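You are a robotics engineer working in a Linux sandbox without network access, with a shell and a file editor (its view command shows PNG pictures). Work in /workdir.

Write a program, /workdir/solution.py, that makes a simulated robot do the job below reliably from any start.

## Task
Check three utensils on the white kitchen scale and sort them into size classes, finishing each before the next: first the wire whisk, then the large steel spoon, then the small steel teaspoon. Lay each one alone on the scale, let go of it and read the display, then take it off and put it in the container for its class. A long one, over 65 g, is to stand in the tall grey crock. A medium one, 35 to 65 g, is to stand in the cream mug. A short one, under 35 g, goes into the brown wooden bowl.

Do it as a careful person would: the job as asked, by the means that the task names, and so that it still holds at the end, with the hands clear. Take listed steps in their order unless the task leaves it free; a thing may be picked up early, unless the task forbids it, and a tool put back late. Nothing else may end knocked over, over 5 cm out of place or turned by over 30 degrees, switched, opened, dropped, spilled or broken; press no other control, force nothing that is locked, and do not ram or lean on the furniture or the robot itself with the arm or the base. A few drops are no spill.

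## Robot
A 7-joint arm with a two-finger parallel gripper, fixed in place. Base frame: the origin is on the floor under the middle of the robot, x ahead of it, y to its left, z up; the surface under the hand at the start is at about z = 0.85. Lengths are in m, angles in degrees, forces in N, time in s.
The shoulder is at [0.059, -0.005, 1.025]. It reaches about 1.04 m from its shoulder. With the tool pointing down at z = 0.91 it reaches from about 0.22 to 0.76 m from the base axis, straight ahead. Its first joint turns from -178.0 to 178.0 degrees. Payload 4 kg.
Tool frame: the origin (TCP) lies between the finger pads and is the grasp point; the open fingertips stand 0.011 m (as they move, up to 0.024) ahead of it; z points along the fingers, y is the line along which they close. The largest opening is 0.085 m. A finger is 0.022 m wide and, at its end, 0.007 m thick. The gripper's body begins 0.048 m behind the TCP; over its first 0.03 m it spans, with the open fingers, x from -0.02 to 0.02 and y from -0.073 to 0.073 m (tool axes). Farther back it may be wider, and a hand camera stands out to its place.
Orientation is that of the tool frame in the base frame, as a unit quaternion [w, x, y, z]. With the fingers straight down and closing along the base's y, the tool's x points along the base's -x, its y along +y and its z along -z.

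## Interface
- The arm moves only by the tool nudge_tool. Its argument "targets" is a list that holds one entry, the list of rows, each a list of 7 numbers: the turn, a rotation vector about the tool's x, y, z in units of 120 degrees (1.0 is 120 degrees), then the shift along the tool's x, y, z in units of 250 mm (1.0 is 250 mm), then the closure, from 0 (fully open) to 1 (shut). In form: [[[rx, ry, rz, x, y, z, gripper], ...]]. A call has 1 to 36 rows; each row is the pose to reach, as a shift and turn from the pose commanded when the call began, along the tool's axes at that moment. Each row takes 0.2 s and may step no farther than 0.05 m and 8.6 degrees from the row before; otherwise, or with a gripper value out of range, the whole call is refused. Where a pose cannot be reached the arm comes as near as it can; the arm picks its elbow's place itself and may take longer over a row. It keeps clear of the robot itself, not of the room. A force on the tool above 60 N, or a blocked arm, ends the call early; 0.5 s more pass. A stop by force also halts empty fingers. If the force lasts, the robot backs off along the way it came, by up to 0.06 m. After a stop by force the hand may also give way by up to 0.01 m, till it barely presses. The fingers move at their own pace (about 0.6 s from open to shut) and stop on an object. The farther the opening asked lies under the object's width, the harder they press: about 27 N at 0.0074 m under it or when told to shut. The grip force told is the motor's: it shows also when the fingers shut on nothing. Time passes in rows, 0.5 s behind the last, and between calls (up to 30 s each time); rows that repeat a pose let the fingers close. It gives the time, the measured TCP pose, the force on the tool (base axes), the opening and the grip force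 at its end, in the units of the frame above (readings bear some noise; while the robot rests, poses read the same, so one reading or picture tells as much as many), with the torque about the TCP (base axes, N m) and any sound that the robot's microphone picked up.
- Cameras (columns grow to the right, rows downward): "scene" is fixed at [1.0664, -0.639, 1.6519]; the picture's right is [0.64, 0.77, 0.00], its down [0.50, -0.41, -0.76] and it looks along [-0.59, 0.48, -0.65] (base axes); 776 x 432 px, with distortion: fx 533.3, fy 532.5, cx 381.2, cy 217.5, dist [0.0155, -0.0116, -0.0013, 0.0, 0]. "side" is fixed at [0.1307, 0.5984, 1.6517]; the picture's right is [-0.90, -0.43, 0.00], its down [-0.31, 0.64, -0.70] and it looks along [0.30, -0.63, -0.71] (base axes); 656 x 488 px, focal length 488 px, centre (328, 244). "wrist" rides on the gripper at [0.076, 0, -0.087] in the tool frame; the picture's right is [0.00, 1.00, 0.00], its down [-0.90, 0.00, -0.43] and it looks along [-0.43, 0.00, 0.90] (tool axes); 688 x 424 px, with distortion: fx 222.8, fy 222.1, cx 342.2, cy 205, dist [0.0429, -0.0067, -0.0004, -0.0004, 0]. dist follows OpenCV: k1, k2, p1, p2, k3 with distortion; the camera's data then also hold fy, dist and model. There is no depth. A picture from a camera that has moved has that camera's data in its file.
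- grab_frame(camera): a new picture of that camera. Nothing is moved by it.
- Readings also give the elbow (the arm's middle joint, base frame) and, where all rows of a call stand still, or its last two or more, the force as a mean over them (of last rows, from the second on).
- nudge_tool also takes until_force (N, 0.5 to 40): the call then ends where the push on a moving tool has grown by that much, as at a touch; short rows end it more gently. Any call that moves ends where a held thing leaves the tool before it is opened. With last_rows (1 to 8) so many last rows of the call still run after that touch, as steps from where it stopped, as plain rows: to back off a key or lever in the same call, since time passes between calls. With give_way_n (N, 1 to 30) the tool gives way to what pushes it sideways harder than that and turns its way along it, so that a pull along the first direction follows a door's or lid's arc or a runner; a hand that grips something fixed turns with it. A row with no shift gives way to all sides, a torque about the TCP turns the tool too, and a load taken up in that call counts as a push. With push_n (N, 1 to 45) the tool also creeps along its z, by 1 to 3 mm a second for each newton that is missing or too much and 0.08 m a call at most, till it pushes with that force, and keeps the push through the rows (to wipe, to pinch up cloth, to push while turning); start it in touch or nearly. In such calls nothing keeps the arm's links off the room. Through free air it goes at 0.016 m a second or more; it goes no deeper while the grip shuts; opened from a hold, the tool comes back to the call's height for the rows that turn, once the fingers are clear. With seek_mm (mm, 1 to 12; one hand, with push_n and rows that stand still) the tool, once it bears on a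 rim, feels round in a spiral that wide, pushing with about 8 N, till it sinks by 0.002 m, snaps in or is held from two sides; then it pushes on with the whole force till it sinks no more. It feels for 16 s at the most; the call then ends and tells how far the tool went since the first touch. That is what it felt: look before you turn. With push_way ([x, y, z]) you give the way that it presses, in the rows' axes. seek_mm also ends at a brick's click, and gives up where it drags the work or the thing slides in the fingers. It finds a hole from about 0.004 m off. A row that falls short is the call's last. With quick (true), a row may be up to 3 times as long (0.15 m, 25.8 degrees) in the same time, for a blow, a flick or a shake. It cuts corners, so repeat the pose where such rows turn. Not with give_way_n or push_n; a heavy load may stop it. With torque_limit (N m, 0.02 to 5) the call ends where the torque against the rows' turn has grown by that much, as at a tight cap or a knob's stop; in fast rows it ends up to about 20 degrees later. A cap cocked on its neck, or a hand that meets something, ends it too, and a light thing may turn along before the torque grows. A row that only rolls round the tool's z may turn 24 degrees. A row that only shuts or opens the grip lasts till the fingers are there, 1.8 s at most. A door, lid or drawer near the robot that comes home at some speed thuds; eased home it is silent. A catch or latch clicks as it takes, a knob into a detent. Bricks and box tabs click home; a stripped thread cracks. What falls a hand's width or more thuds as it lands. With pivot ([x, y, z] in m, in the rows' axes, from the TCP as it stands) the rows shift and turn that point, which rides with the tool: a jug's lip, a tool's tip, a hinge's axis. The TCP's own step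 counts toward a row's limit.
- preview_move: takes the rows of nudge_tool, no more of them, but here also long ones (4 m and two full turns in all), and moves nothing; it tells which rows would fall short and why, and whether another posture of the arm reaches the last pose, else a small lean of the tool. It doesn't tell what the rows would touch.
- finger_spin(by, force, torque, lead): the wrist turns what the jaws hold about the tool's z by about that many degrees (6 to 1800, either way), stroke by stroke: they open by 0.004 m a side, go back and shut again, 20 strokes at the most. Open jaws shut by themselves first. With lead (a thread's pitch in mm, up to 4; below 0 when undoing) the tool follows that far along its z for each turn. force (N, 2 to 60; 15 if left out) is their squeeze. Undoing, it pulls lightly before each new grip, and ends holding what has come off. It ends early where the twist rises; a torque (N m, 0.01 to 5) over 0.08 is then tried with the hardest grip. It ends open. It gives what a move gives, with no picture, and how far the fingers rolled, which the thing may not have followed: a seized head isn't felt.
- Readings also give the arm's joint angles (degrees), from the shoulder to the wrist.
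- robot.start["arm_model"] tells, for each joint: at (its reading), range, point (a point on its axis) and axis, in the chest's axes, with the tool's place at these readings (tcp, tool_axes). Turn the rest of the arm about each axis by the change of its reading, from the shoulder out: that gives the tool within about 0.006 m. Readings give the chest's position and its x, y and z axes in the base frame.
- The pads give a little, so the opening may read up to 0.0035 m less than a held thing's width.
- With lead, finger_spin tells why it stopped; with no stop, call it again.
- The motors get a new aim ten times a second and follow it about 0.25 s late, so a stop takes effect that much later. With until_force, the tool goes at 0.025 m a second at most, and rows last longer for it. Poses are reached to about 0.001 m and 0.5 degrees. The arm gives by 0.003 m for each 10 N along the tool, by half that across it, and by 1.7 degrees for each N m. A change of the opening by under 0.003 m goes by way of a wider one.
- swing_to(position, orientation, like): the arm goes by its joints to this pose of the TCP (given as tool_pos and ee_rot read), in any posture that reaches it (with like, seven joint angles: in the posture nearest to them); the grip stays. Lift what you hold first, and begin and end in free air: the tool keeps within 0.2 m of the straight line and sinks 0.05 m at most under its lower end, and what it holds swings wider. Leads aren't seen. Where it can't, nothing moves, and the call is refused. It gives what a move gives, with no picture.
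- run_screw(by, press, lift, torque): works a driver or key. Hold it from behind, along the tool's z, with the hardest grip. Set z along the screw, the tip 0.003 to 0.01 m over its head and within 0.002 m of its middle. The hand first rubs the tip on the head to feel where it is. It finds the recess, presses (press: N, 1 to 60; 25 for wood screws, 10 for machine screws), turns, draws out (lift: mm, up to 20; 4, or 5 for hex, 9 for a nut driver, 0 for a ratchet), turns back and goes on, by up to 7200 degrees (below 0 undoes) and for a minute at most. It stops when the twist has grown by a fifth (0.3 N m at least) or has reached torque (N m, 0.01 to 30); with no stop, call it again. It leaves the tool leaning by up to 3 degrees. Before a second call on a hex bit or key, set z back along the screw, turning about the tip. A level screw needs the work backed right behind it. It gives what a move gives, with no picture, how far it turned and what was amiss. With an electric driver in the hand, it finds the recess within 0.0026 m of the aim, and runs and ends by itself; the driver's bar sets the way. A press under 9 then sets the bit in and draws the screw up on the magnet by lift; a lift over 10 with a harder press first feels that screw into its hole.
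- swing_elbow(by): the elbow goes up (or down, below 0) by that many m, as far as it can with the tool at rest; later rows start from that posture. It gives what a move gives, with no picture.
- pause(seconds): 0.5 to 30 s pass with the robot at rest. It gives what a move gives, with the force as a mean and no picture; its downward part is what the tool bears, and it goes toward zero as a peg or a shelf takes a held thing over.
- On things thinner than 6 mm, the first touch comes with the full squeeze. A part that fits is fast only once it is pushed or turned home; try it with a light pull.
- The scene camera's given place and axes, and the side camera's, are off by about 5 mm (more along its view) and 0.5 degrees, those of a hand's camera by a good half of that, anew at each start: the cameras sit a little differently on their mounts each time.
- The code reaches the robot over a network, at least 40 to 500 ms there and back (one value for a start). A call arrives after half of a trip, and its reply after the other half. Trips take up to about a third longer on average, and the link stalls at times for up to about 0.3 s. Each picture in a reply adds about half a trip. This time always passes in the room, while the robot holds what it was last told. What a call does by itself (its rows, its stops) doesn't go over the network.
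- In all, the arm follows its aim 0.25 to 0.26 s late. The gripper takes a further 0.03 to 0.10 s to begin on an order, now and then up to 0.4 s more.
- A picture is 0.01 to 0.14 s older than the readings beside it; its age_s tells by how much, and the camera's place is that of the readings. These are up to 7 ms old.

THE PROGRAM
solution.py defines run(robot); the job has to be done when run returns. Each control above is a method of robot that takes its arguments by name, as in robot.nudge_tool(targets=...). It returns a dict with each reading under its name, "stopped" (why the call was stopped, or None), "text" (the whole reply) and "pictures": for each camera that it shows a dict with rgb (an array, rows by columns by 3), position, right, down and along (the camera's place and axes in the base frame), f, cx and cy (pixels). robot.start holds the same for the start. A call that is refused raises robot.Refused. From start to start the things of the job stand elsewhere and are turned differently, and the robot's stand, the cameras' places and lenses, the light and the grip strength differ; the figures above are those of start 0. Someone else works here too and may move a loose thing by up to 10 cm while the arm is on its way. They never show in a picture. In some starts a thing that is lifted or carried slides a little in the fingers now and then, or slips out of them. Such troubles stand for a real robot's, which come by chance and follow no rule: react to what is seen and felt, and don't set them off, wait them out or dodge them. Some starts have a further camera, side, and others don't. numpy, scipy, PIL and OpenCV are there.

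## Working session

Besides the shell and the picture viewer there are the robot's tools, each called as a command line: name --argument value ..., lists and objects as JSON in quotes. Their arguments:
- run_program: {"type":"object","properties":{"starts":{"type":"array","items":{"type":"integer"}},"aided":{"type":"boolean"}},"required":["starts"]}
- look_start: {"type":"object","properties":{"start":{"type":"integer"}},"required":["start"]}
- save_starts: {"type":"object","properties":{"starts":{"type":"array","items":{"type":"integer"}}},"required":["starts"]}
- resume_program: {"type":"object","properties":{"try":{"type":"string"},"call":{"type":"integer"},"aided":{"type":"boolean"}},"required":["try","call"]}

Start 0 reads:
t: 0.0
tool_pos: [0.3551, -0.1242, 1.2009]
ee_rot: [0.0, 0.0, 1.0, 0.0]
ft_force: [-0.2, -0.3, 0.1]
wrist_torque: [-0.01, 0.0, 0.0]
grip_width: 0.0852
finger_force: 0.1
joint angles: [-6.7, 1.3, 17.1, 76.8, -0.4, 102.0, -156.3]
elbow: [0.0723, -0.0054, 1.4464]
chest position: [0.0001, 0.0002, 1.0247]
chest axes: [[1.0, 0.0, 0.0], [0.0, 1.0, 0.0], [0.0, 0.0, 1.0]]
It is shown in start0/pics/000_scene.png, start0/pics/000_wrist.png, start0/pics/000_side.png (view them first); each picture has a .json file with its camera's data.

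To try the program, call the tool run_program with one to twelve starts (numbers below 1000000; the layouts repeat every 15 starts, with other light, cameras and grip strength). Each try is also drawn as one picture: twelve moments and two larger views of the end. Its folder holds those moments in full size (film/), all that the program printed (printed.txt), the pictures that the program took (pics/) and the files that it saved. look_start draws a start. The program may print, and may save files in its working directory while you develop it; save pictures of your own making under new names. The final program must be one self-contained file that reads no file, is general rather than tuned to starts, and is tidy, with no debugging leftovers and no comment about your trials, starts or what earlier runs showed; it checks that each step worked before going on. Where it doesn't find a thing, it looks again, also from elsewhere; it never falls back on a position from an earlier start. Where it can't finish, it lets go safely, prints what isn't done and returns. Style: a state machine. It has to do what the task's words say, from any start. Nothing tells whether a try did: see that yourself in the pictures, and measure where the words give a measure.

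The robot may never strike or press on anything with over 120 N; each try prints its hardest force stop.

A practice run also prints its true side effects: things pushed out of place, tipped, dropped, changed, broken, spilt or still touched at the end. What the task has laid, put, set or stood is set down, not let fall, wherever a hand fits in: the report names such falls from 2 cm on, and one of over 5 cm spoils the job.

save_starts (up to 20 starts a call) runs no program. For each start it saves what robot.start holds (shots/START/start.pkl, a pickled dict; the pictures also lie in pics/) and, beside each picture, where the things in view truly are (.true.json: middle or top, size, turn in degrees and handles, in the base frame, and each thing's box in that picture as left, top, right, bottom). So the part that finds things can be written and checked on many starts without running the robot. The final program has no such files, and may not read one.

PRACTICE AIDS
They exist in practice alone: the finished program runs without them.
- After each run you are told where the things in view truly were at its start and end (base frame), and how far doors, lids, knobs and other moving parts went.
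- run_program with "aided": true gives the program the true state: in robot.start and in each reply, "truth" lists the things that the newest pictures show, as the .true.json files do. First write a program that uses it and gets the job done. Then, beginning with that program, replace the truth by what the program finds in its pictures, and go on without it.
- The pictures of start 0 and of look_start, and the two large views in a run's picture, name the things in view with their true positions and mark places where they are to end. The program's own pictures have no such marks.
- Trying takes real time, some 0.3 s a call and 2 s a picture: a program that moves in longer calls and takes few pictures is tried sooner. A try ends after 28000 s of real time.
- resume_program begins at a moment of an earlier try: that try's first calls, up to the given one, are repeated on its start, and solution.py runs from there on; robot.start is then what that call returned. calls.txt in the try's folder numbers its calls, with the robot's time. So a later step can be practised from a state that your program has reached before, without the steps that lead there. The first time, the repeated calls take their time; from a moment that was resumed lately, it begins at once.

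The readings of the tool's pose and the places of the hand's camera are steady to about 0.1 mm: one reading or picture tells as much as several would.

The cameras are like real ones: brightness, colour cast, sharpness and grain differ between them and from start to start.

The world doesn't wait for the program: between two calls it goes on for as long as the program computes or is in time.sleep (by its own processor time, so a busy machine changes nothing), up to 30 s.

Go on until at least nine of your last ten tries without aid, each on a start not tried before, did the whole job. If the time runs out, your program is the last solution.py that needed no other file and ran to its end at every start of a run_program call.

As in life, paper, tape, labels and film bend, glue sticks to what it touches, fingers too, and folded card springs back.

```bash
cd /workdir; ls -laR . | head -60; for f in start0/pics/*.json; do echo $f; cat $f; echo; done; nproc; free -g; python3 -V; pip list 2>/dev/null
```

```text
.:
total 16
drwxr-xr-x  4 agent agent 4096 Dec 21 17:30 .
drwxr-xr-x 22 root  root  4096 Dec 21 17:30 ..
drwxr-xr-x  2 agent agent 4096 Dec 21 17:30 pics
drwxr-xr-x  3 agent agent 4096 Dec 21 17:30 start0

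./pics:
total 8
drwxr-xr-x 2 agent agent 4096 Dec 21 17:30 .
drwxr-xr-x 4 agent agent 4096 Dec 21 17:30 ..

./start0:
total 12
drwxr-xr-x 3 agent agent 4096 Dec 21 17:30 .
drwxr-xr-x 4 agent agent 4096 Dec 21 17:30 ..
drwxr-xr-x 2 agent agent 4096 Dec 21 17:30 pics

./start0/pics:
total 1304
drwxr-xr-x 2 agent agent   4096 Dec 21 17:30 .
drwxr-xr-x 3 agent agent   4096 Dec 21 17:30 ..
-rw-r--r-- 1 agent agent    273 Jan  1  1970 000_scene.json
-rw-r--r-- 1 agent agent 466505 Jan  1  1970 000_scene.png
-rw-r--r-- 1 agent agent    198 Jan  1  1970 000_side.json
-rw-r--r-- 1 agent agent 479608 Jan  1  1970 000_side.png
-rw-r--r-- 1 agent agent    275 Jan  1  1970 000_wrist.json
-rw-r--r-- 1 agent agent 360842 Jan  1  1970 000_wrist.png
start0/pics/000_scene.json
{"position": [1.0664, -0.639, 1.6519], "right": [0.6357, 0.7719, 0.0], "down": [0.4992, -0.4111, -0.7628], "along": [-0.5888, 0.4849, -0.6467], "f": 533.3, "cx": 381.2, "cy": 217.5, "fy": 532.5, "dist": [0.0155, -0.0116, -0.0013, 0.0, 0], "model": "radial", "age_s": 0.044}
start0/pics/000_side.json
{"position": [0.1307, 0.5984, 1.6517], "right": [-0.9018, -0.4321, 0.0], "down": [-0.3068, 0.6405, -0.704], "along": [0.3042, -0.6349, -0.7102], "f": 488.2, "cx": 328.0, "cy": 244.0, "age_s": 0.024}
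start0/pics/000_wrist.json
{"position": [0.2783, -0.1247, 1.2879], "right": [-0.0007, 1.0, 0.001], "down": [0.9034, 0.0003, 0.4289], "along": [0.4289, 0.0012, -0.9034], "f": 222.8, "cx": 342.2, "cy": 205.0, "fy": 222.1, "dist": [0.0429, -0.0067, -0.0004, -0.0004, 0], "model": "radial", "age_s": 0.024}
2
               total        used        free      shared  buff/cache   available
Mem:               3           0           3           0           0           3
Swap:              0           0           0
Python 3.13.15
```

View /workdir/start0/pics/000_scene.png

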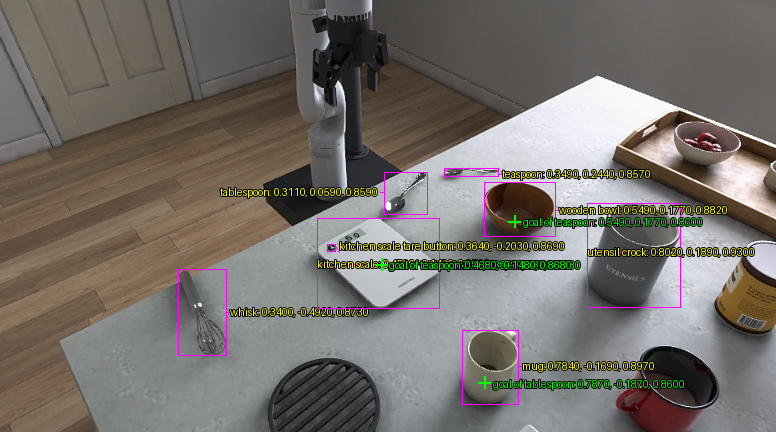

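View /workdir/start0/pics/000_wrist.png

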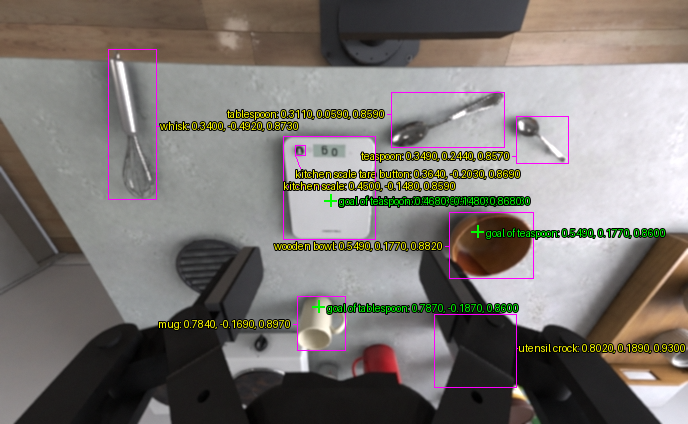

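View /workdir/start0/pics/000_side.png

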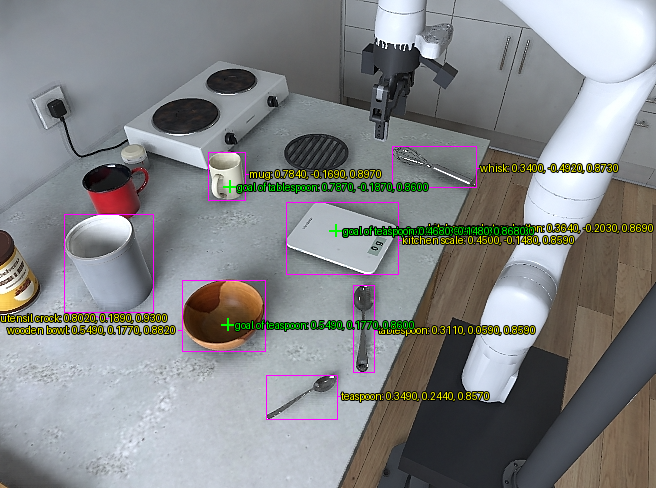

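save_starts --starts '[0,1,2,3,4,5,6,7,8,9,10,11,12,13,14,15,16,17,18,19]'

```text
shots/0: start.pkl, pics/000_scene.true.json, pics/000_wrist.true.json, pics/000_side.true.json
shots/1: start.pkl, pics/000_scene.true.json, pics/000_wrist.true.json, pics/000_side.true.json
shots/2: start.pkl, pics/000_scene.true.json, pics/000_wrist.true.json, pics/000_side.true.json
shots/3: start.pkl, pics/000_scene.true.json, pics/000_wrist.true.json, pics/000_side.true.json
shots/4: start.pkl, pics/000_scene.true.json, pics/000_wrist.true.json, pics/000_side.true.json
shots/5: start.pkl, pics/000_scene.true.json, pics/000_wrist.true.json, pics/000_side.true.json
shots/6: start.pkl, pics/000_scene.true.json, pics/000_wrist.true.json, pics/000_side.true.json
shots/7: start.pkl, pics/000_scene.true.json, pics/000_wrist.true.json, pics/000_side.true.json
shots/8: start.pkl, pics/000_scene.true.json, pics/000_wrist.true.json, pics/000_side.true.json
shots/9: start.pkl, pics/000_scene.true.json, pics/000_wrist.true.json, pics/000_side.true.json
shots/10: start.pkl, pics/000_scene.true.json, pics/000_wrist.true.json, pics/000_side.true.json
shots/11: start.pkl, pics/000_scene.true.json, pics/000_wrist.true.json, pics/000_side.true.json
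shots/12: start.pkl, pics/000_scene.true.json, pics/000_wrist.true.json, pics/000_side.true.json
shots/13: start.pkl, pics/000_scene.true.json, pics/000_wrist.true.json, pics/000_side.true.json
shots/14: start.pkl, pics/000_scene.true.json, pics/000_wrist.true.json, pics/000_side.true.json
shots/15: start.pkl, pics/000_scene.true.json, pics/000_wrist.true.json, pics/000_side.true.json
shots/16: start.pkl, pics/000_scene.true.json, pics/000_wrist.true.json, pics/000_side.true.json
shots/17: start.pkl, pics/000_scene.true.json, pics/000_wrist.true.json, pics/000_side.true.json
shots/18: start.pkl, pics/000_scene.true.json, pics/000_wrist.true.json, pics/000_side.true.json
shots/19: start.pkl, pics/000_scene.true.json, pics/000_wrist.true.json, pics/000_side.true.json
```

```bash
cd /workdir; ls shots shots/0 shots/0/pics; for f in shots/0/pics/*.true.json; do echo $f; cat $f; echo; done; python3 -c "
import cv2, numpy, scipy, PIL; print(cv2.__version__, numpy.__version__, scipy.__version__, PIL.__version__)
import pickle
d=pickle.load(open('shots/0/start.pkl','rb'))
for k,v in d.items():
    if k!='pictures': print(k, v)
    else:
        for c,p in v.items(): print(c, {a:(b if a!='rgb' else b.shape) for a,b in p.items()})
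"; python3 -c "import matplotlib"; python3 -c "import torch"; python3 -c "import sklearn"; which gcc g++ cc
```

```text
shots:
0
1
10
11
12
13
14
15
16
17
18
19
2
3
4
5
6
7
8
9

shots/0:
pics
start.pkl

shots/0/pics:
000_scene.json
000_scene.png
000_scene.true.json
000_side.json
000_side.png
000_side.true.json
000_wrist.json
000_wrist.png
000_wrist.true.json
shots/0/pics/000_scene.true.json
{"time_s": 0.0, "things": [{"name": "whisk", "centre": [0.34, -0.492, 0.873], "size": [0.249, 0.048, 0.046], "yaw": -10.0, "tilt": 0, "foot_top_z": [0.85, 0.896], "handles": [[0.28, -0.483, 0.864]], "box": [178, 269, 226, 355]}, {"name": "kitchen scale pan", "top": [0.468, -0.148, 0.868], "size": [0.146, 0.14], "yaw": -90.0}, {"name": "utensil crock", "centre": [0.802, 0.189, 0.93], "size": [0.125, 0.122, 0.16], "yaw": 22.0, "tilt": 0, "foot_top_z": [0.85, 1.01], "box": [587, 203, 680, 307]}, {"name": "tablespoon", "centre": [0.311, 0.059, 0.859], "size": [0.198, 0.041, 0.019], "yaw": -68.0, "tilt": 0, "foot_top_z": [0.85, 0.869], "handles": [[0.3, 0.087, 0.859]], "box": [384, 172, 427, 214]}, {"name": "mug", "centre": [0.784, -0.169, 0.897], "size": [0.116, 0.078, 0.095], "yaw": 100.0, "tilt": 0, "foot_top_z": [0.85, 0.945], "handles": [[0.774, -0.117, 0.905]], "box": [462, 330, 518, 404]}, {"name": "teaspoon", "centre": [0.349, 0.244, 0.857], "size": [0.14, 0.029, 0.014], "yaw": -123.0, "tilt": 0, "foot_top_z": [0.85, 0.864], "handles": [[0.36, 0.26, 0.857]], "box": [444, 168, 498, 176]}, {"name": "wooden bowl", "centre": [0.549, 0.177, 0.882], "size": [0.154, 0.154, 0.063], "yaw": -157.0, "tilt": 0, "foot_top_z": [0.85, 0.913], "box": [484, 182, 555, 236]}, {"name": "kitchen scale tare button", "centre": [0.364, -0.203, 0.869], "handles": [[0.364, -0.203, 0.871]], "moves": "slides",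 "axis": [0.0, 0.0, -1.0], "now": -0.0, "shut_open": [0.0, 0.002], "box": [327, 244, 335, 251]}, {"name": "kitchen scale", "centre": [0.45, -0.148, 0.859], "size": [0.17, 0.22, 0.018], "yaw": -90.0, "tilt": 0, "foot_top_z": [0.85, 0.868], "box": [317, 218, 439, 308]}]}
shots/0/pics/000_side.true.json
{"time_s": 0.0, "things": [{"name": "whisk", "centre": [0.34, -0.492, 0.873], "size": [0.249, 0.048, 0.046], "yaw": -10.0, "tilt": 0, "foot_top_z": [0.85, 0.896], "handles": [[0.28, -0.483, 0.864]], "box": [392, 146, 476, 187]}, {"name": "kitchen scale pan", "top": [0.468, -0.148, 0.868], "size": [0.146, 0.14], "yaw": -90.0}, {"name": "utensil crock", "centre": [0.802, 0.189, 0.93], "size": [0.125, 0.122, 0.16], "yaw": 22.0, "tilt": 0, "foot_top_z": [0.85, 1.01], "box": [64, 214, 153, 312]}, {"name": "tablespoon", "centre": [0.311, 0.059, 0.859], "size": [0.198, 0.041, 0.019], "yaw": -68.0, "tilt": 0, "foot_top_z": [0.85, 0.869], "handles": [[0.3, 0.087, 0.859]], "box": [353, 285, 374, 372]}, {"name": "mug", "centre": [0.784, -0.169, 0.897], "size": [0.116, 0.078, 0.095], "yaw": 100.0, "tilt": 0, "foot_top_z": [0.85, 0.945], "handles": [[0.774, -0.117, 0.905]], "box": [208, 152, 245, 200]}, {"name": "teaspoon", "centre": [0.349, 0.244, 0.857], "size": [0.14, 0.029, 0.014], "yaw": -123.0, "tilt": 0, "foot_top_z": [0.85, 0.864], "handles": [[0.36, 0.26, 0.857]], "box": [266, 375, 337, 419]}, {"name": "wooden bowl", "centre": [0.549, 0.177, 0.882], "size": [0.154, 0.154, 0.063], "yaw": -157.0, "tilt": 0, "foot_top_z": [0.85, 0.913], "box": [182, 280, 265, 351]}, {"name": "kitchen scale tare button", "centre": [0.364, -0.203, 0.869], "handles": [[0.364, -0.203, 0.871]], "moves": "slides", "axis": [0.0, 0.0, -1.0], "now": -0.0, "shut_open": [0.0, 0.002], "box": [382, 228, 390, 234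]}, {"name": "kitchen scale", "centre": [0.45, -0.148, 0.859], "size": [0.17, 0.22, 0.018], "yaw": -90.0, "tilt": 0, "foot_top_z": [0.85, 0.868], "box": [286, 202, 398, 274]}]}
shots/0/pics/000_wrist.true.json
{"time_s": 0.0, "things": [{"name": "whisk", "centre": [0.34, -0.492, 0.873], "size": [0.249, 0.048, 0.046], "yaw": -10.0, "tilt": 0, "foot_top_z": [0.85, 0.896], "handles": [[0.28, -0.483, 0.864]], "box": [108, 49, 156, 199]}, {"name": "kitchen scale pan", "top": [0.468, -0.148, 0.868], "size": [0.146, 0.14], "yaw": -90.0}, {"name": "utensil crock", "centre": [0.802, 0.189, 0.93], "size": [0.125, 0.122, 0.16], "yaw": 22.0, "tilt": 0, "foot_top_z": [0.85, 1.01], "box": [434, 314, 516, 387]}, {"name": "tablespoon", "centre": [0.311, 0.059, 0.859], "size": [0.198, 0.041, 0.019], "yaw": -68.0, "tilt": 0, "foot_top_z": [0.85, 0.869], "handles": [[0.3, 0.087, 0.859]], "box": [391, 92, 504, 147]}, {"name": "mug", "centre": [0.784, -0.169, 0.897], "size": [0.116, 0.078, 0.095], "yaw": 100.0, "tilt": 0, "foot_top_z": [0.85, 0.945], "handles": [[0.774, -0.117, 0.905]], "box": [297, 296, 345, 350]}, {"name": "teaspoon", "centre": [0.349, 0.244, 0.857], "size": [0.14, 0.029, 0.014], "yaw": -123.0, "tilt": 0, "foot_top_z": [0.85, 0.864], "handles": [[0.36, 0.26, 0.857]], "box": [516, 116, 568, 163]}, {"name": "wooden bowl", "centre": [0.549, 0.177, 0.882], "size": [0.154, 0.154, 0.063], "yaw": -157.0, "tilt": 0, "foot_top_z": [0.85, 0.913], "box": [449, 212, 533, 278]}, {"name": "kitchen scale tare button", "centre": [0.364, -0.203, 0.869], "handles": [[0.364, -0.203, 0.871]], "moves": "slides", "axis": [0.0, 0.0, -1.0], "now": -0.0, "shut_open": [0.0, 0.002], "box": [295, 145, 305, 155]}, {"name": "kitchen scale", "centre": [0.45, -0.148, 0.859], "size": [0.17, 0.22, 0.018],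 "yaw": -90.0, "tilt": 0, "foot_top_z": [0.85, 0.868], "box": [283, 136, 375, 239]}]}
4.12.0 2.3.5 1.16.1 12.3.0
stopped None
text t: 0.0
tool_pos: [0.3551, -0.1242, 1.2009]
ee_rot: [0.0, 0.0, 1.0, 0.0]
ft_force: [-0.2, -0.3, 0.1]
wrist_torque: [-0.01, 0.0, 0.0]
grip_width: 0.0852
finger_force: 0.1
joint angles: [-6.7, 1.3, 17.1, 76.8, -0.4, 102.0, -156.3]
elbow: [0.0723, -0.0054, 1.4464]
chest position: [0.0001, 0.0002, 1.0247]
chest axes: [[1.0, 0.0, 0.0], [0.0, 1.0, 0.0], [0.0, 0.0, 1.0]]
t 0.0
tool_pos [0.3551, -0.1242, 1.2009]
ee_rot [0.0, 0.0, 1.0, 0.0]
ft_force [-0.2, -0.3, 0.1]
wrist_torque [-0.01, 0.0, 0.0]
grip_width 0.0852
finger_force 0.1
joint angles [-6.7, 1.3, 17.1, 76.8, -0.4, 102.0, -156.3]
elbow [0.0723, -0.0054, 1.4464]
chest position [0.0001, 0.0002, 1.0247]
chest axes [[1.0, 0.0, 0.0], [0.0, 1.0, 0.0], [0.0, 0.0, 1.0]]
scene {'position': array([ 1.0664, -0.639 ,  1.6519]), 'right': array([0.6357, 0.7719, 0.    ]), 'down': array([ 0.4992, -0.4111, -0.7628]), 'along': array([-0.5888,  0.4849, -0.6467]), 'f': 533.3, 'cx': 381.2, 'cy': 217.5, 'fy': 532.5, 'dist': array([ 0.0155, -0.0116, -0.0013,  0.    ,  0.    ]), 'model': 'radial', 'age_s': 0.044, 'rgb': (432, 776, 3)}
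wrist {'position': array([ 0.2783, -0.1247,  1.2879]), 'right': array([-7.e-04,  1.e+00,  1.e-03]), 'down': array([9.034e-01, 3.000e-04, 4.289e-01]), 'along': array([ 0.4289,  0.0012, -0.9034]), 'f': 222.8, 'cx': 342.2, 'cy': 205.0, 'fy': 222.1, 'dist': array([ 0.0429, -0.0067, -0.0004, -0.0004,  0.    ]), 'model': 'radial', 'age_s': 0.024, 'rgb': (424, 688, 3)}
side {'position': array([0.1307, 0.5984, 1.6517]), 'right': array([-0.9018, -0.4321,  0.    ]), 'down': array([-0.3068,  0.6405, -0.704 ]), 'along': array([ 0.3042, -0.6349, -0.7102]), 'f': 488.2, 'cx': 328.0, 'cy': 244.0, 'age_s': 0.024, 'rgb': (488, 656, 3)}
arm_model {'at': [-6.67, 1.3, 17.09, 76.8, -0.4, 101.96, -156.32], 'range': [[-175.0, 175.0], [-126.0, 126.0], [-175.0, 175.0], [2.0, 145.0], [-175.0, 175.0], [-117.0, 117.0], [-175.0, 175.0]], 'point': [[0.06, 0.0, -0.1284], [0.0594, -0.0053, 0.0], [0.0634, -0.0122, 0.2103], [0.0707, -0.0069, 0.4206], [0.26, -0.083, 0.4637], [0.355, -0.1244, 0.4857], [0.3551, -0.1243, 0.3182]], 'axis': [[0.0, 0.0, 1.0], [0.1161, 0.9932, 0.0], [-0.0226, 0.0026, -0.9997], [0.4028, 0.9153, -0.0067], [-0.896, 0.3928, -0.2072], [0.4015, 0.9159, 0.0001], [0.0, -0.0001, 1.0]], 'slides': [False, False, False, False, False, False, False], 'tcp': [0.3551, -0.1242, 0.1762], 'tool_axes': [[-1.0, -0.0001, 0.0], [-0.0001, 1.0, 0.0001], [0.0, 0.0001, -1.0]]}Traceback (most recent call last):
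  File "<string>", line 1, in <module>
    import matplotlib
ModuleNotFoundError: No module named 'matplotlib'
Traceback (most recent call last):
  File "<string>", line 1, in <module>
    import torch
ModuleNotFoundError: No module named 'torch'
Traceback (most recent call last):
  File "<string>", line 1, in <module>
    import sklearn
ModuleNotFoundError: No module named 'sklearn'
which: no gcc in (/usr/local/sbin:/usr/local/bin:/usr/sbin:/usr/bin:/sbin:/bin)
which: no g++ in (/usr/local/sbin:/usr/local/bin:/usr/sbin:/usr/bin:/sbin:/bin)
which: no cc in (/usr/local/sbin:/usr/local/bin:/usr/sbin:/usr/bin:/sbin:/bin)
```

```bash
cd /workdir; mkdir -p tmp; cat > tmp/tab.py <<'E'
import json,pickle,glob,numpy as np,cv2
for s in range(20):
    d=pickle.load(open(f'shots/{s}/start.pkl','rb'))
    th={}
    for f in glob.glob(f'shots/{s}/pics/*.true.json'):
        for t in json.load(open(f))['things']: th[t['name']]=t
    print(s,d['tool_pos'],d['ee_rot'],d['chest position'],d['joint angles'],{c:(p['rgb'].shape[:2],p['f']) for c,p in d['pictures'].items()})
    for n in sorted(th):
        t=th[n]; print('    ',n,t.get('centre',t.get('top')),t.get('size'),t.get('yaw'),t.get('foot_top_z'),t.get('handles'))
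for cam in ['scene','wrist','side']:
  for k in range(0,15,6):
    ims=[]
    for s in range(k,k+6):
        d=pickle.load(open(f'shots/{s}/start.pkl','rb'))
        im=cv2.resize(d['pictures'][cam]['rgb'][:,:,::-1],(720,430))
        cv2.putText(im,str(s),(5,25),0,1,(0,0,255),2); ims.append(im)
    cv2.imwrite(f'tmp/m_{cam}_{k}.png',np.vstack([np.hstack(ims[i:i+2]) for i in (0,2,4)]))
E
python3 tmp/tab.py
```

```text
0 [0.3551, -0.1242, 1.2009] [0.0, 0.0, 1.0, 0.0] [0.0001, 0.0002, 1.0247] [-6.7, 1.3, 17.1, 76.8, -0.4, 102.0, -156.3] {'scene': ((432, 776), 533.3), 'wrist': ((424, 688), 222.8), 'side': ((488, 656), 488.2)}
     kitchen scale [0.45, -0.148, 0.859] [0.17, 0.22, 0.018] -90.0 [0.85, 0.868] None
     kitchen scale pan [0.468, -0.148, 0.868] [0.146, 0.14] -90.0 None None
     kitchen scale tare button [0.364, -0.203, 0.869] None None None [[0.364, -0.203, 0.871]]
     mug [0.784, -0.169, 0.897] [0.116, 0.078, 0.095] 100.0 [0.85, 0.945] [[0.774, -0.117, 0.905]]
     tablespoon [0.311, 0.059, 0.859] [0.198, 0.041, 0.019] -68.0 [0.85, 0.869] [[0.3, 0.087, 0.859]]
     teaspoon [0.349, 0.244, 0.857] [0.14, 0.029, 0.014] -123.0 [0.85, 0.864] [[0.36, 0.26, 0.857]]
     utensil crock [0.802, 0.189, 0.93] [0.125, 0.122, 0.16] 22.0 [0.85, 1.01] None
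     whisk [0.34, -0.492, 0.873] [0.249, 0.048, 0.046] -10.0 [0.85, 0.896] [[0.28, -0.483, 0.864]]
     wooden bowl [0.549, 0.177, 0.882] [0.154, 0.154, 0.063] -157.0 [0.85, 0.913] None
1 [0.3974, 0.2311, 1.2013] [0.0, 0.0, 1.0, 0.0] [-0.0001, 0.0001, 1.0249] [27.8, 14.8, -9.5, 61.0, 2.5, 104.4, 143.6] {'scene': ((432, 776), 588.6), 'wrist': ((424, 688), 222.8), 'side': ((488, 656), 548.6)}
     kitchen scale [0.432, 0.205, 0.859] [0.17, 0.22, 0.018] -45.0 [0.85, 0.868] None
     kitchen scale pan [0.445, 0.217, 0.868] [0.146, 0.14] -45.0 None None
     kitchen scale tare button [0.41, 0.105, 0.869] None None None [[0.41, 0.105, 0.871]]
     mug [0.692, 0.335, 0.897] [0.116, 0.078, 0.095] 123.0 [0.85, 0.945] [[0.663, 0.38, 0.905]]
     tablespoon [0.235, 0.306, 0.859] [0.198, 0.041, 0.019] 32.0 [0.85, 0.869] [[0.21, 0.29, 0.859]]
     teaspoon [0.133, 0.424, 0.857] [0.14, 0.029, 0.014] 26.0 [0.85, 0.864] [[0.115, 0.416, 0.857]]
     utensil crock [0.441, 0.654, 0.93] [0.125, 0.122, 0.16] 52.0 [0.85, 1.01] None
     whisk [0.583, -0.024, 0.873] [0.249, 0.048, 0.046] 90.0 [0.85, 0.896] [[0.584, -0.084, 0.864]]
     wooden bowl [0.242, 0.564, 0.882] [0.154, 0.154, 0.063] 47.0 [0.85, 0.913] None
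2 [0.056, 0.3715, 1.2012] [0.0, -0.001, 1.0, 0.001] [-0.0, 0.0, 1.0247] [89.3, 8.9, -1.4, 68.2, 0.2, 102.8, 89.5] {'scene': ((432, 776), 520.3), 'wrist': ((424, 688), 222.8), 'side': ((488, 656), 526.9)}
     kitchen scale pan [0.481, 0.181, 0.868] [0.146, 0.14] -45.0 None None
     mug [0.701, 0.29, 0.897] [0.116, 0.078, 0.095] -45.0 [0.85, 0.945] [[0.738, 0.252, 0.905]]
     tablespoon [0.247, 0.119, 0.859] [0.198, 0.041, 0.019] 140.0 [0.85, 0.869] [[0.271, 0.1, 0.859]]
     teaspoon [0.305, 0.251, 0.857] [0.14, 0.029, 0.014] -37.0 [0.85, 0.864] [[0.289, 0.263, 0.857]]
     utensil crock [0.478, 0.639, 0.93] [0.125, 0.122, 0.16] 179.0 [0.85, 1.01] None
     whisk [0.706, 0.014, 0.873] [0.249, 0.048, 0.046] 131.0 [0.85, 0.896] [[0.747, -0.031, 0.864]]
     wooden bowl [0.229, 0.513, 0.882] [0.154, 0.154, 0.063] -94.0 [0.85, 0.913] None
3 [0.3734, -0.0486, 1.2011] [0.001, 0.0, 1.0, 0.0] [0.0001, -0.0, 1.0248] [-125.6, -25.2, -72.8, 75.4, -25.8, 110.4, -135.1] {'scene': ((432, 776), 482.4), 'wrist': ((424, 688), 222.8), 'side': ((488, 656), 563.0)}
     kitchen scale [0.322, 0.15, 0.859] [0.17, 0.22, 0.018] -90.0 [0.85, 0.868] None
     kitchen scale pan [0.34, 0.15, 0.868] [0.146, 0.14] -90.0 None None
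     kitchen scale tare button [0.236, 0.095, 0.869] None None None [[0.236, 0.095, 0.871]]
     mug [0.545, 0.083, 0.897] [0.116, 0.078, 0.095] -46.0 [0.85, 0.945] [[0.583, 0.044, 0.905]]
     tablespoon [0.252, 0.33, 0.859] [0.198, 0.041, 0.019] 0.0 [0.848, 0.869] [[0.222, 0.33, 0.858]]
     teaspoon [0.32, 0.624, 0.857] [0.14, 0.029, 0.014] 135.0 [0.85, 0.864] [[0.334, 0.61, 0.857]]
     trivet [0.527, -0.125, 0.859] [0.18, 0.18, 0.018] -86.0 [0.85, 0.868] None
     utensil crock [0.665, 0.23, 0.93] [0.125, 0.122, 0.16] -180.0 [0.85, 1.01] None
     whisk [0.356, -0.166, 0.873] [0.249, 0.048, 0.046] 84.0 [0.85, 0.896] [[0.351, -0.226, 0.864]]
     wooden bowl [0.614, 0.511, 0.882] [0.154, 0.154, 0.063] -172.0 [0.85, 0.913] None
4 [0.3272, 0.186, 1.2699] [0.0, 0.0, 1.0, 0.0] [-0.0001, -0.0001, 1.0248] [33.9, 5.7, -0.9, 58.7, 0.1, 115.6, 145.3] {'scene': ((432, 776), 465.8), 'wrist': ((424, 688), 222.8), 'side': ((488, 656), 670.4)}
     kitchen scale pan [0.6, 0.062, 0.868] [0.146, 0.14] -45.0 None None
     mug [0.819, 0.17, 0.897] [0.116, 0.078, 0.095] -45.0 [0.85, 0.945] [[0.857, 0.133, 0.905]]
     tablespoon [0.341, 0.088, 0.859] [0.198, 0.041, 0.019] -123.0 [0.85, 0.869] [[0.357, 0.113, 0.859]]
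     teaspoon [0.192, 0.17, 0.857] [0.14, 0.029, 0.014] 128.0 [0.85, 0.864] [[0.204, 0.155, 0.857]]
     utensil crock [0.68, 0.243, 0.93] [0.125, 0.122, 0.16] 116.0 [0.85, 1.01] None
     whisk [0.74, -0.188, 0.873] [0.249, 0.048, 0.046] 15.0 [0.85, 0.896] [[0.682, -0.205, 0.864]]
     wooden bowl [0.565, 0.575, 0.882] [0.154, 0.154, 0.063] -16.0 [0.85, 0.913] None
5 [0.4083, 0.211, 1.201] [0.0, 0.0, 1.0, 0.0] [-0.0001, 0.0, 1.0247] [21.3, 14.9, -14.6, 61.1, 3.8, 104.4, 145.5] {'scene': ((432, 776), 447.7), 'wrist': ((424, 688), 222.8), 'side': ((488, 656), 670.4)}
     kitchen scale pan [0.468, -0.193, 0.868] [0.146, 0.14] -90.0 None None
     mug [0.7, -0.271, 0.897] [0.116, 0.078, 0.095] -90.0 [0.85, 0.945] [[0.7, -0.325, 0.905]]
     tablespoon [0.442, -0.03, 0.859] [0.198, 0.041, 0.019] 7.0 [0.85, 0.869] [[0.412, -0.034, 0.859]]
     teaspoon [0.354, 0.163, 0.857] [0.14, 0.029, 0.014] -50.0 [0.85, 0.864] [[0.341, 0.178, 0.857]]
     utensil crock [0.695, 0.052, 0.93] [0.125, 0.122, 0.16] -160.0 [0.85, 1.01] None
     whisk [0.298, -0.446, 0.873] [0.249, 0.048, 0.046] -116.0 [0.85, 0.896] [[0.323, -0.391, 0.864]]
     wooden bowl [0.528, 0.233, 0.882] [0.154, 0.154, 0.063] -180.0 [0.85, 0.913] None
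6 [0.3307, 0.1792, 1.2414] [0.0, 0.0, 1.0, 0.0] [-0.0001, -0.0001, 1.0246] [33.2, 3.9, -0.1, 66.3, 0.0, 109.8, 146.7] {'scene': ((432, 776), 568.0), 'wrist': ((424, 688), 222.8), 'side': ((488, 656), 483.5)}
     kitchen scale [0.45, 0.173, 0.859] [0.17, 0.22, 0.018] -90.0 [0.85, 0.868] None
     kitchen scale pan [0.468, 0.173, 0.868] [0.146, 0.14] -90.0 None None
     kitchen scale tare button [0.364, 0.118, 0.869] None None None [[0.364, 0.118, 0.871]]
     mug [0.745, 0.058, 0.897] [0.116, 0.078, 0.095] -1.0 [0.85, 0.945] [[0.798, 0.057, 0.905]]
     tablespoon [0.397, 0.373, 0.859] [0.198, 0.041, 0.019] 4.0 [0.85, 0.869] [[0.367, 0.371, 0.859]]
     teaspoon [0.39, 0.669, 0.857] [0.14, 0.029, 0.014] -66.0 [0.85, 0.864] [[0.382, 0.687, 0.857]]
     utensil crock [0.726, 0.263, 0.93] [0.125, 0.122, 0.16] -137.0 [0.85, 1.01] None
     whisk [0.416, -0.115, 0.873] [0.249, 0.048, 0.046] -117.0 [0.85, 0.896] [[0.442, -0.061, 0.864]]
     wooden bowl [0.595, 0.547, 0.882] [0.154, 0.154, 0.063] 14.0 [0.85, 0.913] None
7 [0.3502, -0.1368, 1.2009] [0.0, -0.001, 1.0, -0.001] [0.0, -0.0001, 1.0248] [1.0, 1.2, 27.4, 77.0, -0.5, 101.9, -153.6] {'scene': ((432, 776), 517.2), 'wrist': ((424, 688), 222.8), 'side': ((488, 656), 539.7)}
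     kitchen scale [0.4, -0.088, 0.859] [0.17, 0.22, 0.018] -90.0 [0.85, 0.868] None
     kitchen scale pan [0.418, -0.088, 0.868] [0.146, 0.14] -90.0 None None
     kitchen scale tare button [0.314, -0.143, 0.869] None None None [[0.314, -0.143, 0.871]]
     mug [0.622, -0.131, 0.897] [0.116, 0.078, 0.095] 116.0 [0.85, 0.945] [[0.598, -0.083, 0.905]]
     tablespoon [0.289, 0.156, 0.859] [0.198, 0.041, 0.019] -124.0 [0.85, 0.869] [[0.306, 0.181, 0.859]]
     teaspoon [0.369, 0.311, 0.857] [0.14, 0.029, 0.014] -169.0 [0.85, 0.864] [[0.388, 0.315, 0.857]]
     utensil crock [0.785, 0.225, 0.93] [0.125, 0.122, 0.16] -81.0 [0.85, 1.01] None
     whisk [0.319, -0.462, 0.873] [0.249, 0.048, 0.046] -52.0 [0.85, 0.896] [[0.28, -0.416, 0.864]]
     wooden bowl [0.548, 0.137, 0.882] [0.154, 0.154, 0.063] 131.0 [0.85, 0.913] None
8 [0.2942, -0.234, 1.2011] [0.0, 0.0, 1.0, 0.0] [-0.0001, 0.0001, 1.0248] [-18.7, 2.8, 28.7, 75.5, -1.4, 102.1, -132.9] {'scene': ((432, 776), 400.3), 'wrist': ((424, 688), 222.8), 'side': ((488, 656), 670.4)}
     kitchen scale [0.409, -0.2, 0.859] [0.17, 0.22, 0.018] -90.0 [0.85, 0.868] None
     kitchen scale pan [0.427, -0.2, 0.868] [0.146, 0.14] -90.0 None None
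     kitchen scale tare button [0.323, -0.255, 0.869] None None None [[0.323, -0.255, 0.871]]
     mug [0.752, -0.267, 0.897] [0.116, 0.078, 0.095] 150.0 [0.85, 0.945] [[0.706, -0.24, 0.905]]
     tablespoon [0.294, -0.003, 0.859] [0.198, 0.041, 0.019] 95.0 [0.85, 0.869] [[0.297, -0.033, 0.859]]
     teaspoon [0.426, 0.062, 0.857] [0.14, 0.029, 0.014] -161.0 [0.85, 0.864] [[0.444, 0.068, 0.857]]
     utensil crock [0.597, -0.017, 0.93] [0.125, 0.122, 0.16] -115.0 [0.85, 1.01] None
     whisk [0.302, -0.562, 0.873] [0.249, 0.048, 0.046] 89.0 [0.85, 0.896] [[0.303, -0.622, 0.864]]
     wooden bowl [0.735, 0.235, 0.882] [0.154, 0.154, 0.063] 160.0 [0.85, 0.913] None
9 [0.3668, -0.2773, 1.2011] [0.001, 0.001, 1.0, 0.0] [-0.0001, 0.0002, 1.0248] [-39.1, 14.9, 4.9, 60.5, -1.4, 104.6, -136.6] {'scene': ((432, 776), 441.5), 'wrist': ((424, 688), 222.8), 'side': ((488, 656), 551.5)}
     kitchen scale [0.4, -0.255, 0.859] [0.17, 0.22, 0.018] -90.0 [0.85, 0.868] None
     kitchen scale pan [0.418, -0.255, 0.868] [0.146, 0.14] -90.0 None None
     kitchen scale tare button [0.314, -0.31, 0.869] None None None [[0.314, -0.31, 0.871]]
     mug [0.65, -0.333, 0.897] [0.116, 0.078, 0.095] -90.0 [0.85, 0.945] [[0.65, -0.387, 0.905]]
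     tablespoon [0.411, -0.042, 0.859] [0.198, 0.041, 0.019] -177.0 [0.85, 0.869] [[0.441, -0.041, 0.859]]
     teaspoon [0.298, 0.207, 0.857] [0.14, 0.029, 0.014] 15.0 [0.85, 0.864] [[0.279, 0.202, 0.857]]
     utensil crock [0.637, -0.185, 0.93] [0.125, 0.122, 0.16] 167.0 [0.85, 1.01] None
     whisk [0.296, -0.518, 0.873] [0.249, 0.048, 0.046] 38.0 [0.85, 0.896] [[0.249, -0.556, 0.864]]
     wooden bowl [0.709, 0.062, 0.882] [0.154, 0.154, 0.063] 156.0 [0.85, 0.913] None
10 [0.0884, 0.3654, 1.201] [0.001, 0.0, 1.0, 0.0] [0.0001, 0.0002, 1.0248] [89.5, 8.0, 5.0, 69.2, -0.7, 102.7, 95.4] {'scene': ((432, 776), 510.9), 'wrist': ((424, 688), 222.8), 'side': ((488, 656), 617.3)}
     kitchen scale pan [0.418, 0.143, 0.868] [0.146, 0.14] -90.0 None None
     mug [0.763, 0.138, 0.897] [0.116, 0.078, 0.095] -8.0 [0.85, 0.945] [[0.816, 0.131, 0.905]]
     tablespoon [0.246, 0.537, 0.859] [0.198, 0.041, 0.019] -147.0 [0.85, 0.869] [[0.271, 0.553, 0.859]]
     teaspoon [0.373, 0.347, 0.857] [0.14, 0.029, 0.014] 63.0 [0.85, 0.864] [[0.364, 0.33, 0.857]]
     utensil crock [0.688, 0.317, 0.93] [0.125, 0.122, 0.16] -154.0 [0.85, 1.01] None
     whisk [0.27, -0.032, 0.872] [0.249, 0.048, 0.046] 15.0 [0.849, 0.896] [[0.212, -0.049, 0.863]]
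     wooden bowl [0.483, 0.549, 0.882] [0.154, 0.154, 0.063] 56.0 [0.85, 0.913] None
11 [0.3438, 0.1526, 1.2614] [0.0, 0.0, 1.0, 0.0] [0.0001, 0.0001, 1.025] [23.0, 4.9, -6.0, 61.3, 0.6, 113.8, 151.3] {'scene': ((432, 776), 512.8), 'wrist': ((424, 688), 222.8), 'side': ((488, 656), 529.4)}
     kitchen scale pan [0.468, -0.104, 0.868] [0.146, 0.14] -90.0 None None
     mug [0.7, -0.182, 0.897] [0.116, 0.078, 0.095] -90.0 [0.85, 0.945] [[0.7, -0.236, 0.905]]
     tablespoon [0.384, 0.294, 0.859] [0.198, 0.041, 0.019] 166.0 [0.85, 0.869] [[0.413, 0.287, 0.859]]
     teaspoon [0.295, 0.061, 0.857] [0.14, 0.029, 0.014] -123.0 [0.85, 0.864] [[0.306, 0.077, 0.857]]
     utensil crock [0.803, 0.19, 0.93] [0.125, 0.122, 0.16] 150.0 [0.85, 1.01] None
     whisk [0.321, -0.397, 0.873] [0.249, 0.048, 0.046] -130.0 [0.85, 0.896] [[0.358, -0.35, 0.864]]
     wooden bowl [0.552, 0.118, 0.882] [0.154, 0.154, 0.063] 4.0 [0.85, 0.913] None
12 [0.4007, 0.2256, 1.2009] [0.0, 0.0, 1.0, 0.0] [0.0001, -0.0001, 1.025] [25.8, 14.8, -11.2, 61.0, 3.0, 104.4, 144.1] {'scene': ((432, 776), 423.8), 'wrist': ((424, 688), 222.8), 'side': ((488, 656), 474.3)}
     kitchen scale [0.482, 0.154, 0.859] [0.17, 0.22, 0.018] -45.0 [0.85, 0.868] None
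     kitchen scale pan [0.495, 0.167, 0.868] [0.146, 0.14] -45.0 None None
     kitchen scale tare button [0.46, 0.055, 0.869] None None None [[0.46, 0.055, 0.871]]
     mug [0.755, 0.265, 0.897] [0.116, 0.078, 0.095] -130.0 [0.85, 0.945] [[0.72, 0.224, 0.905]]
     tablespoon [0.312, 0.107, 0.859] [0.198, 0.041, 0.019] 129.0 [0.85, 0.869] [[0.331, 0.084, 0.859]]
     teaspoon [0.161, 0.474, 0.857] [0.14, 0.029, 0.014] 145.0 [0.85, 0.864] [[0.177, 0.463, 0.857]]
     utensil crock [0.631, 0.443, 0.93] [0.125, 0.122, 0.16] 57.0 [0.85, 1.01] None
     whisk [0.711, -0.091, 0.873] [0.249, 0.048, 0.046] -33.0 [0.85, 0.896] [[0.66, -0.059, 0.864]]
     wooden bowl [0.379, 0.639, 0.882] [0.154, 0.154, 0.063] 146.0 [0.85, 0.913] None
13 [0.3707, 0.0641, 1.2009] [0.0, 0.0, 1.0, 0.0] [0.0, -0.0001, 1.0247] [118.6, -22.5, 73.5, 78.3, 22.5, 107.0, 140.6] {'scene': ((432, 776), 493.5), 'wrist': ((424, 688), 222.8), 'side': ((488, 656), 426.8)}
     kitchen scale [0.492, 0.144, 0.859] [0.17, 0.22, 0.018] -45.0 [0.85, 0.868] None
     kitchen scale pan [0.505, 0.157, 0.868] [0.146, 0.14] -45.0 None None
     kitchen scale tare button [0.47, 0.045, 0.869] None None None [[0.47, 0.045, 0.871]]
     mug [0.716, 0.242, 0.897] [0.116, 0.078, 0.095] 126.0 [0.85, 0.945] [[0.685, 0.286, 0.905]]
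     tablespoon [0.287, 0.294, 0.859] [0.198, 0.041, 0.019] -30.0 [0.85, 0.869] [[0.261, 0.309, 0.859]]
     teaspoon [0.204, 0.49, 0.857] [0.14, 0.029, 0.014] -27.0 [0.85, 0.864] [[0.187, 0.499, 0.857]]
     utensil crock [0.594, 0.395, 0.93] [0.125, 0.122, 0.16] -99.0 [0.85, 1.01] None
     whisk [0.651, -0.138, 0.873] [0.249, 0.048, 0.046] -162.0 [0.85, 0.896] [[0.707, -0.119, 0.864]]
     wooden bowl [0.451, 0.661, 0.882] [0.154, 0.154, 0.063] -14.0 [0.85, 0.913] None
14 [0.4305, 0.161, 1.2014] [0.002, 0.0, 1.0, 0.001] [0.0001, 0.0001, 1.0248] [0.5, 16.4, -34.9, 61.4, 9.6, 104.6, 148.2] {'scene': ((432, 776), 485.4), 'wrist': ((424, 688), 222.8), 'side': ((488, 656), 489.1)}
     kitchen scale [0.472, 0.165, 0.859] [0.17, 0.22, 0.018] -45.0 [0.85, 0.868] None
     kitchen scale pan [0.484, 0.178, 0.868] [0.146, 0.14] -45.0 None None
     kitchen scale tare button [0.45, 0.065, 0.869] None None None [[0.45, 0.065, 0.871]]
     mug [0.703, 0.287, 0.897] [0.116, 0.078, 0.095] -45.0 [0.85, 0.945] [[0.741, 0.249, 0.905]]
     tablespoon [0.306, 0.107, 0.859] [0.198, 0.041, 0.019] 129.0 [0.85, 0.869] [[0.325, 0.084, 0.859]]
     teaspoon [0.356, 0.339, 0.857] [0.14, 0.029, 0.014] 28.0 [0.85, 0.864] [[0.339, 0.33, 0.857]]
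     utensil crock [0.644, 0.461, 0.93] [0.125, 0.122, 0.16] 36.0 [0.85, 1.01] None
     whisk [0.567, -0.096, 0.873] [0.249, 0.048, 0.046] -5.0 [0.85, 0.896] [[0.507, -0.092, 0.864]]
     wooden bowl [0.417, 0.525, 0.882] [0.154, 0.154, 0.063] -131.0 [0.85, 0.913] None
15 [0.376, -0.0129, 1.2311] [0.001, 0.001, 1.0, 0.0] [-0.0, 0.0002, 1.0248] [109.6, -23.7, 73.0, 71.6, 24.8, 113.5, 152.4] {'scene': ((432, 776), 432.8), 'wrist': ((424, 688), 222.8), 'side': ((488, 656), 504.1)}
     kitchen scale [0.45, -0.148, 0.859] [0.17, 0.22, 0.018] -90.0 [0.85, 0.868] None
     kitchen scale pan [0.468, -0.148, 0.868] [0.146, 0.14] -90.0 None None
     kitchen scale tare button [0.364, -0.203, 0.869] None None None [[0.364, -0.203, 0.871]]
     mug [0.784, -0.17, 0.897] [0.116, 0.078, 0.095] 100.0 [0.85, 0.945] [[0.774, -0.117, 0.905]]
     tablespoon [0.311, 0.059, 0.859] [0.198, 0.041, 0.019] -68.0 [0.85, 0.869] [[0.3, 0.087, 0.859]]
     teaspoon [0.349, 0.244, 0.857] [0.14, 0.029, 0.014] -123.0 [0.85, 0.864] [[0.36, 0.26, 0.857]]
     utensil crock [0.802, 0.189, 0.93] [0.125, 0.122, 0.16] 22.0 [0.85, 1.01] None
     whisk [0.34, -0.492, 0.873] [0.249, 0.048, 0.046] -10.0 [0.85, 0.896] [[0.28, -0.483, 0.864]]
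     wooden bowl [0.549, 0.177, 0.882] [0.154, 0.154, 0.063] -157.0 [0.85, 0.913] None
16 [0.0926, 0.3644, 1.2011] [0.001, -0.001, 1.0, 0.0] [-0.0, 0.0, 1.025] [88.9, 7.9, 5.2, 69.4, -0.7, 102.7, 96.1] {'scene': ((432, 776), 417.2), 'wrist': ((424, 688), 222.8), 'side': ((488, 656), 557.6)}
     kitchen scale pan [0.445, 0.217, 0.868] [0.146, 0.14] -45.0 None None
     mug [0.692, 0.335, 0.897] [0.116, 0.078, 0.095] 123.0 [0.85, 0.945] [[0.663, 0.38, 0.905]]
     tablespoon [0.235, 0.306, 0.859] [0.198, 0.041, 0.019] 32.0 [0.85, 0.869] [[0.21, 0.29, 0.859]]
     teaspoon [0.133, 0.424, 0.857] [0.14, 0.029, 0.014] 26.0 [0.85, 0.864] [[0.115, 0.416, 0.857]]
     utensil crock [0.441, 0.654, 0.93] [0.125, 0.122, 0.16] 52.0 [0.85, 1.01] None
     whisk [0.583, -0.024, 0.873] [0.249, 0.048, 0.046] 90.0 [0.85, 0.896] [[0.584, -0.084, 0.864]]
     wooden bowl [0.242, 0.564, 0.882] [0.154, 0.154, 0.063] 47.0 [0.85, 0.913] None
17 [0.1448, 0.347, 1.2012] [0.0, 0.0, 1.0, 0.0] [0.0, -0.0001, 1.0246] [77.1, 6.9, 1.3, 70.7, -0.2, 102.5, 104.1] {'scene': ((432, 776), 588.6), 'wrist': ((424, 688), 222.8), 'side': ((488, 656), 516.3)}
     kitchen scale pan [0.482, 0.18, 0.868] [0.146, 0.14] -45.0 None None
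     mug [0.701, 0.289, 0.897] [0.116, 0.078, 0.095] -45.0 [0.85, 0.945] [[0.739, 0.251, 0.905]]
     tablespoon [0.248, 0.119, 0.859] [0.198, 0.041, 0.019] 140.0 [0.85, 0.869] [[0.271, 0.1, 0.859]]
     teaspoon [0.305, 0.251, 0.857] [0.14, 0.029, 0.014] -37.0 [0.85, 0.864] [[0.289, 0.262, 0.857]]
     utensil crock [0.478, 0.639, 0.93] [0.125, 0.122, 0.16] 179.0 [0.85, 1.01] None
     whisk [0.706, 0.013, 0.873] [0.249, 0.048, 0.046] 131.0 [0.85, 0.896] [[0.747, -0.031, 0.864]]
     wooden bowl [0.229, 0.513, 0.882] [0.154, 0.154, 0.063] -94.0 [0.85, 0.913] None
18 [0.3727, -0.0533, 1.2012] [0.001, 0.0, 1.0, 0.0] [0.0001, 0.0, 1.0249] [-126.4, -25.2, -72.8, 75.3, -25.7, 110.4, -134.3] {'scene': ((432, 776), 468.2), 'wrist': ((424, 688), 222.8), 'side': ((488, 656), 498.4)}
     kitchen scale [0.322, 0.15, 0.859] [0.17, 0.22, 0.018] -90.0 [0.85, 0.868] None
     kitchen scale pan [0.34, 0.15, 0.868] [0.146, 0.14] -90.0 None None
     kitchen scale tare button [0.236, 0.095, 0.869] None None None [[0.236, 0.095, 0.871]]
     mug [0.545, 0.083, 0.897] [0.116, 0.078, 0.095] -46.0 [0.85, 0.945] [[0.583, 0.044, 0.905]]
     tablespoon [0.252, 0.33, 0.859] [0.198, 0.041, 0.019] 0.0 [0.848, 0.869] [[0.222, 0.33, 0.858]]
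     teaspoon [0.32, 0.624, 0.857] [0.14, 0.029, 0.014] 135.0 [0.85, 0.864] [[0.334, 0.61, 0.857]]
     trivet [0.527, -0.125, 0.859] [0.18, 0.18, 0.018] -86.0 [0.85, 0.868] None
     utensil crock [0.665, 0.23, 0.93] [0.125, 0.122, 0.16] -180.0 [0.85, 1.01] None
     whisk [0.356, -0.166, 0.873] [0.249, 0.048, 0.046] 84.0 [0.85, 0.896] [[0.351, -0.226, 0.864]]
     wooden bowl [0.614, 0.511, 0.882] [0.154, 0.154, 0.063] -172.0 [0.85, 0.913] None
19 [0.3737, -0.0428, 1.201] [0.0, 0.0, 1.0, 0.0] [-0.0002, -0.0001, 1.0248] [103.9, -27.9, 68.8, 78.3, 27.7, 110.1, 152.6] {'scene': ((432, 776), 450.3), 'wrist': ((424, 688), 222.8), 'side': ((488, 656), 479.0)}
     kitchen scale [0.588, 0.049, 0.859] [0.17, 0.22, 0.018] -45.0 [0.85, 0.868] None
     kitchen scale pan [0.6, 0.062, 0.868] [0.146, 0.14] -45.0 None None
     kitchen scale tare button [0.566, -0.051, 0.869] None None None [[0.566, -0.051, 0.871]]
     mug [0.819, 0.171, 0.897] [0.116, 0.078, 0.095] -45.0 [0.85, 0.945] [[0.857, 0.133, 0.905]]
     tablespoon [0.341, 0.088, 0.859] [0.198, 0.041, 0.019] -123.0 [0.85, 0.869] [[0.357, 0.113, 0.859]]
     teaspoon [0.192, 0.17, 0.857] [0.14, 0.029, 0.014] 128.0 [0.85, 0.864] [[0.204, 0.155, 0.857]]
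     utensil crock [0.679, 0.243, 0.93] [0.125, 0.122, 0.16] 116.0 [0.85, 1.01] None
     whisk [0.74, -0.188, 0.873] [0.249, 0.048, 0.046] 15.0 [0.85, 0.896] [[0.682, -0.205, 0.864]]
     wooden bowl [0.565, 0.575, 0.882] [0.154, 0.154, 0.063] -16.0 [0.85, 0.913] None
```

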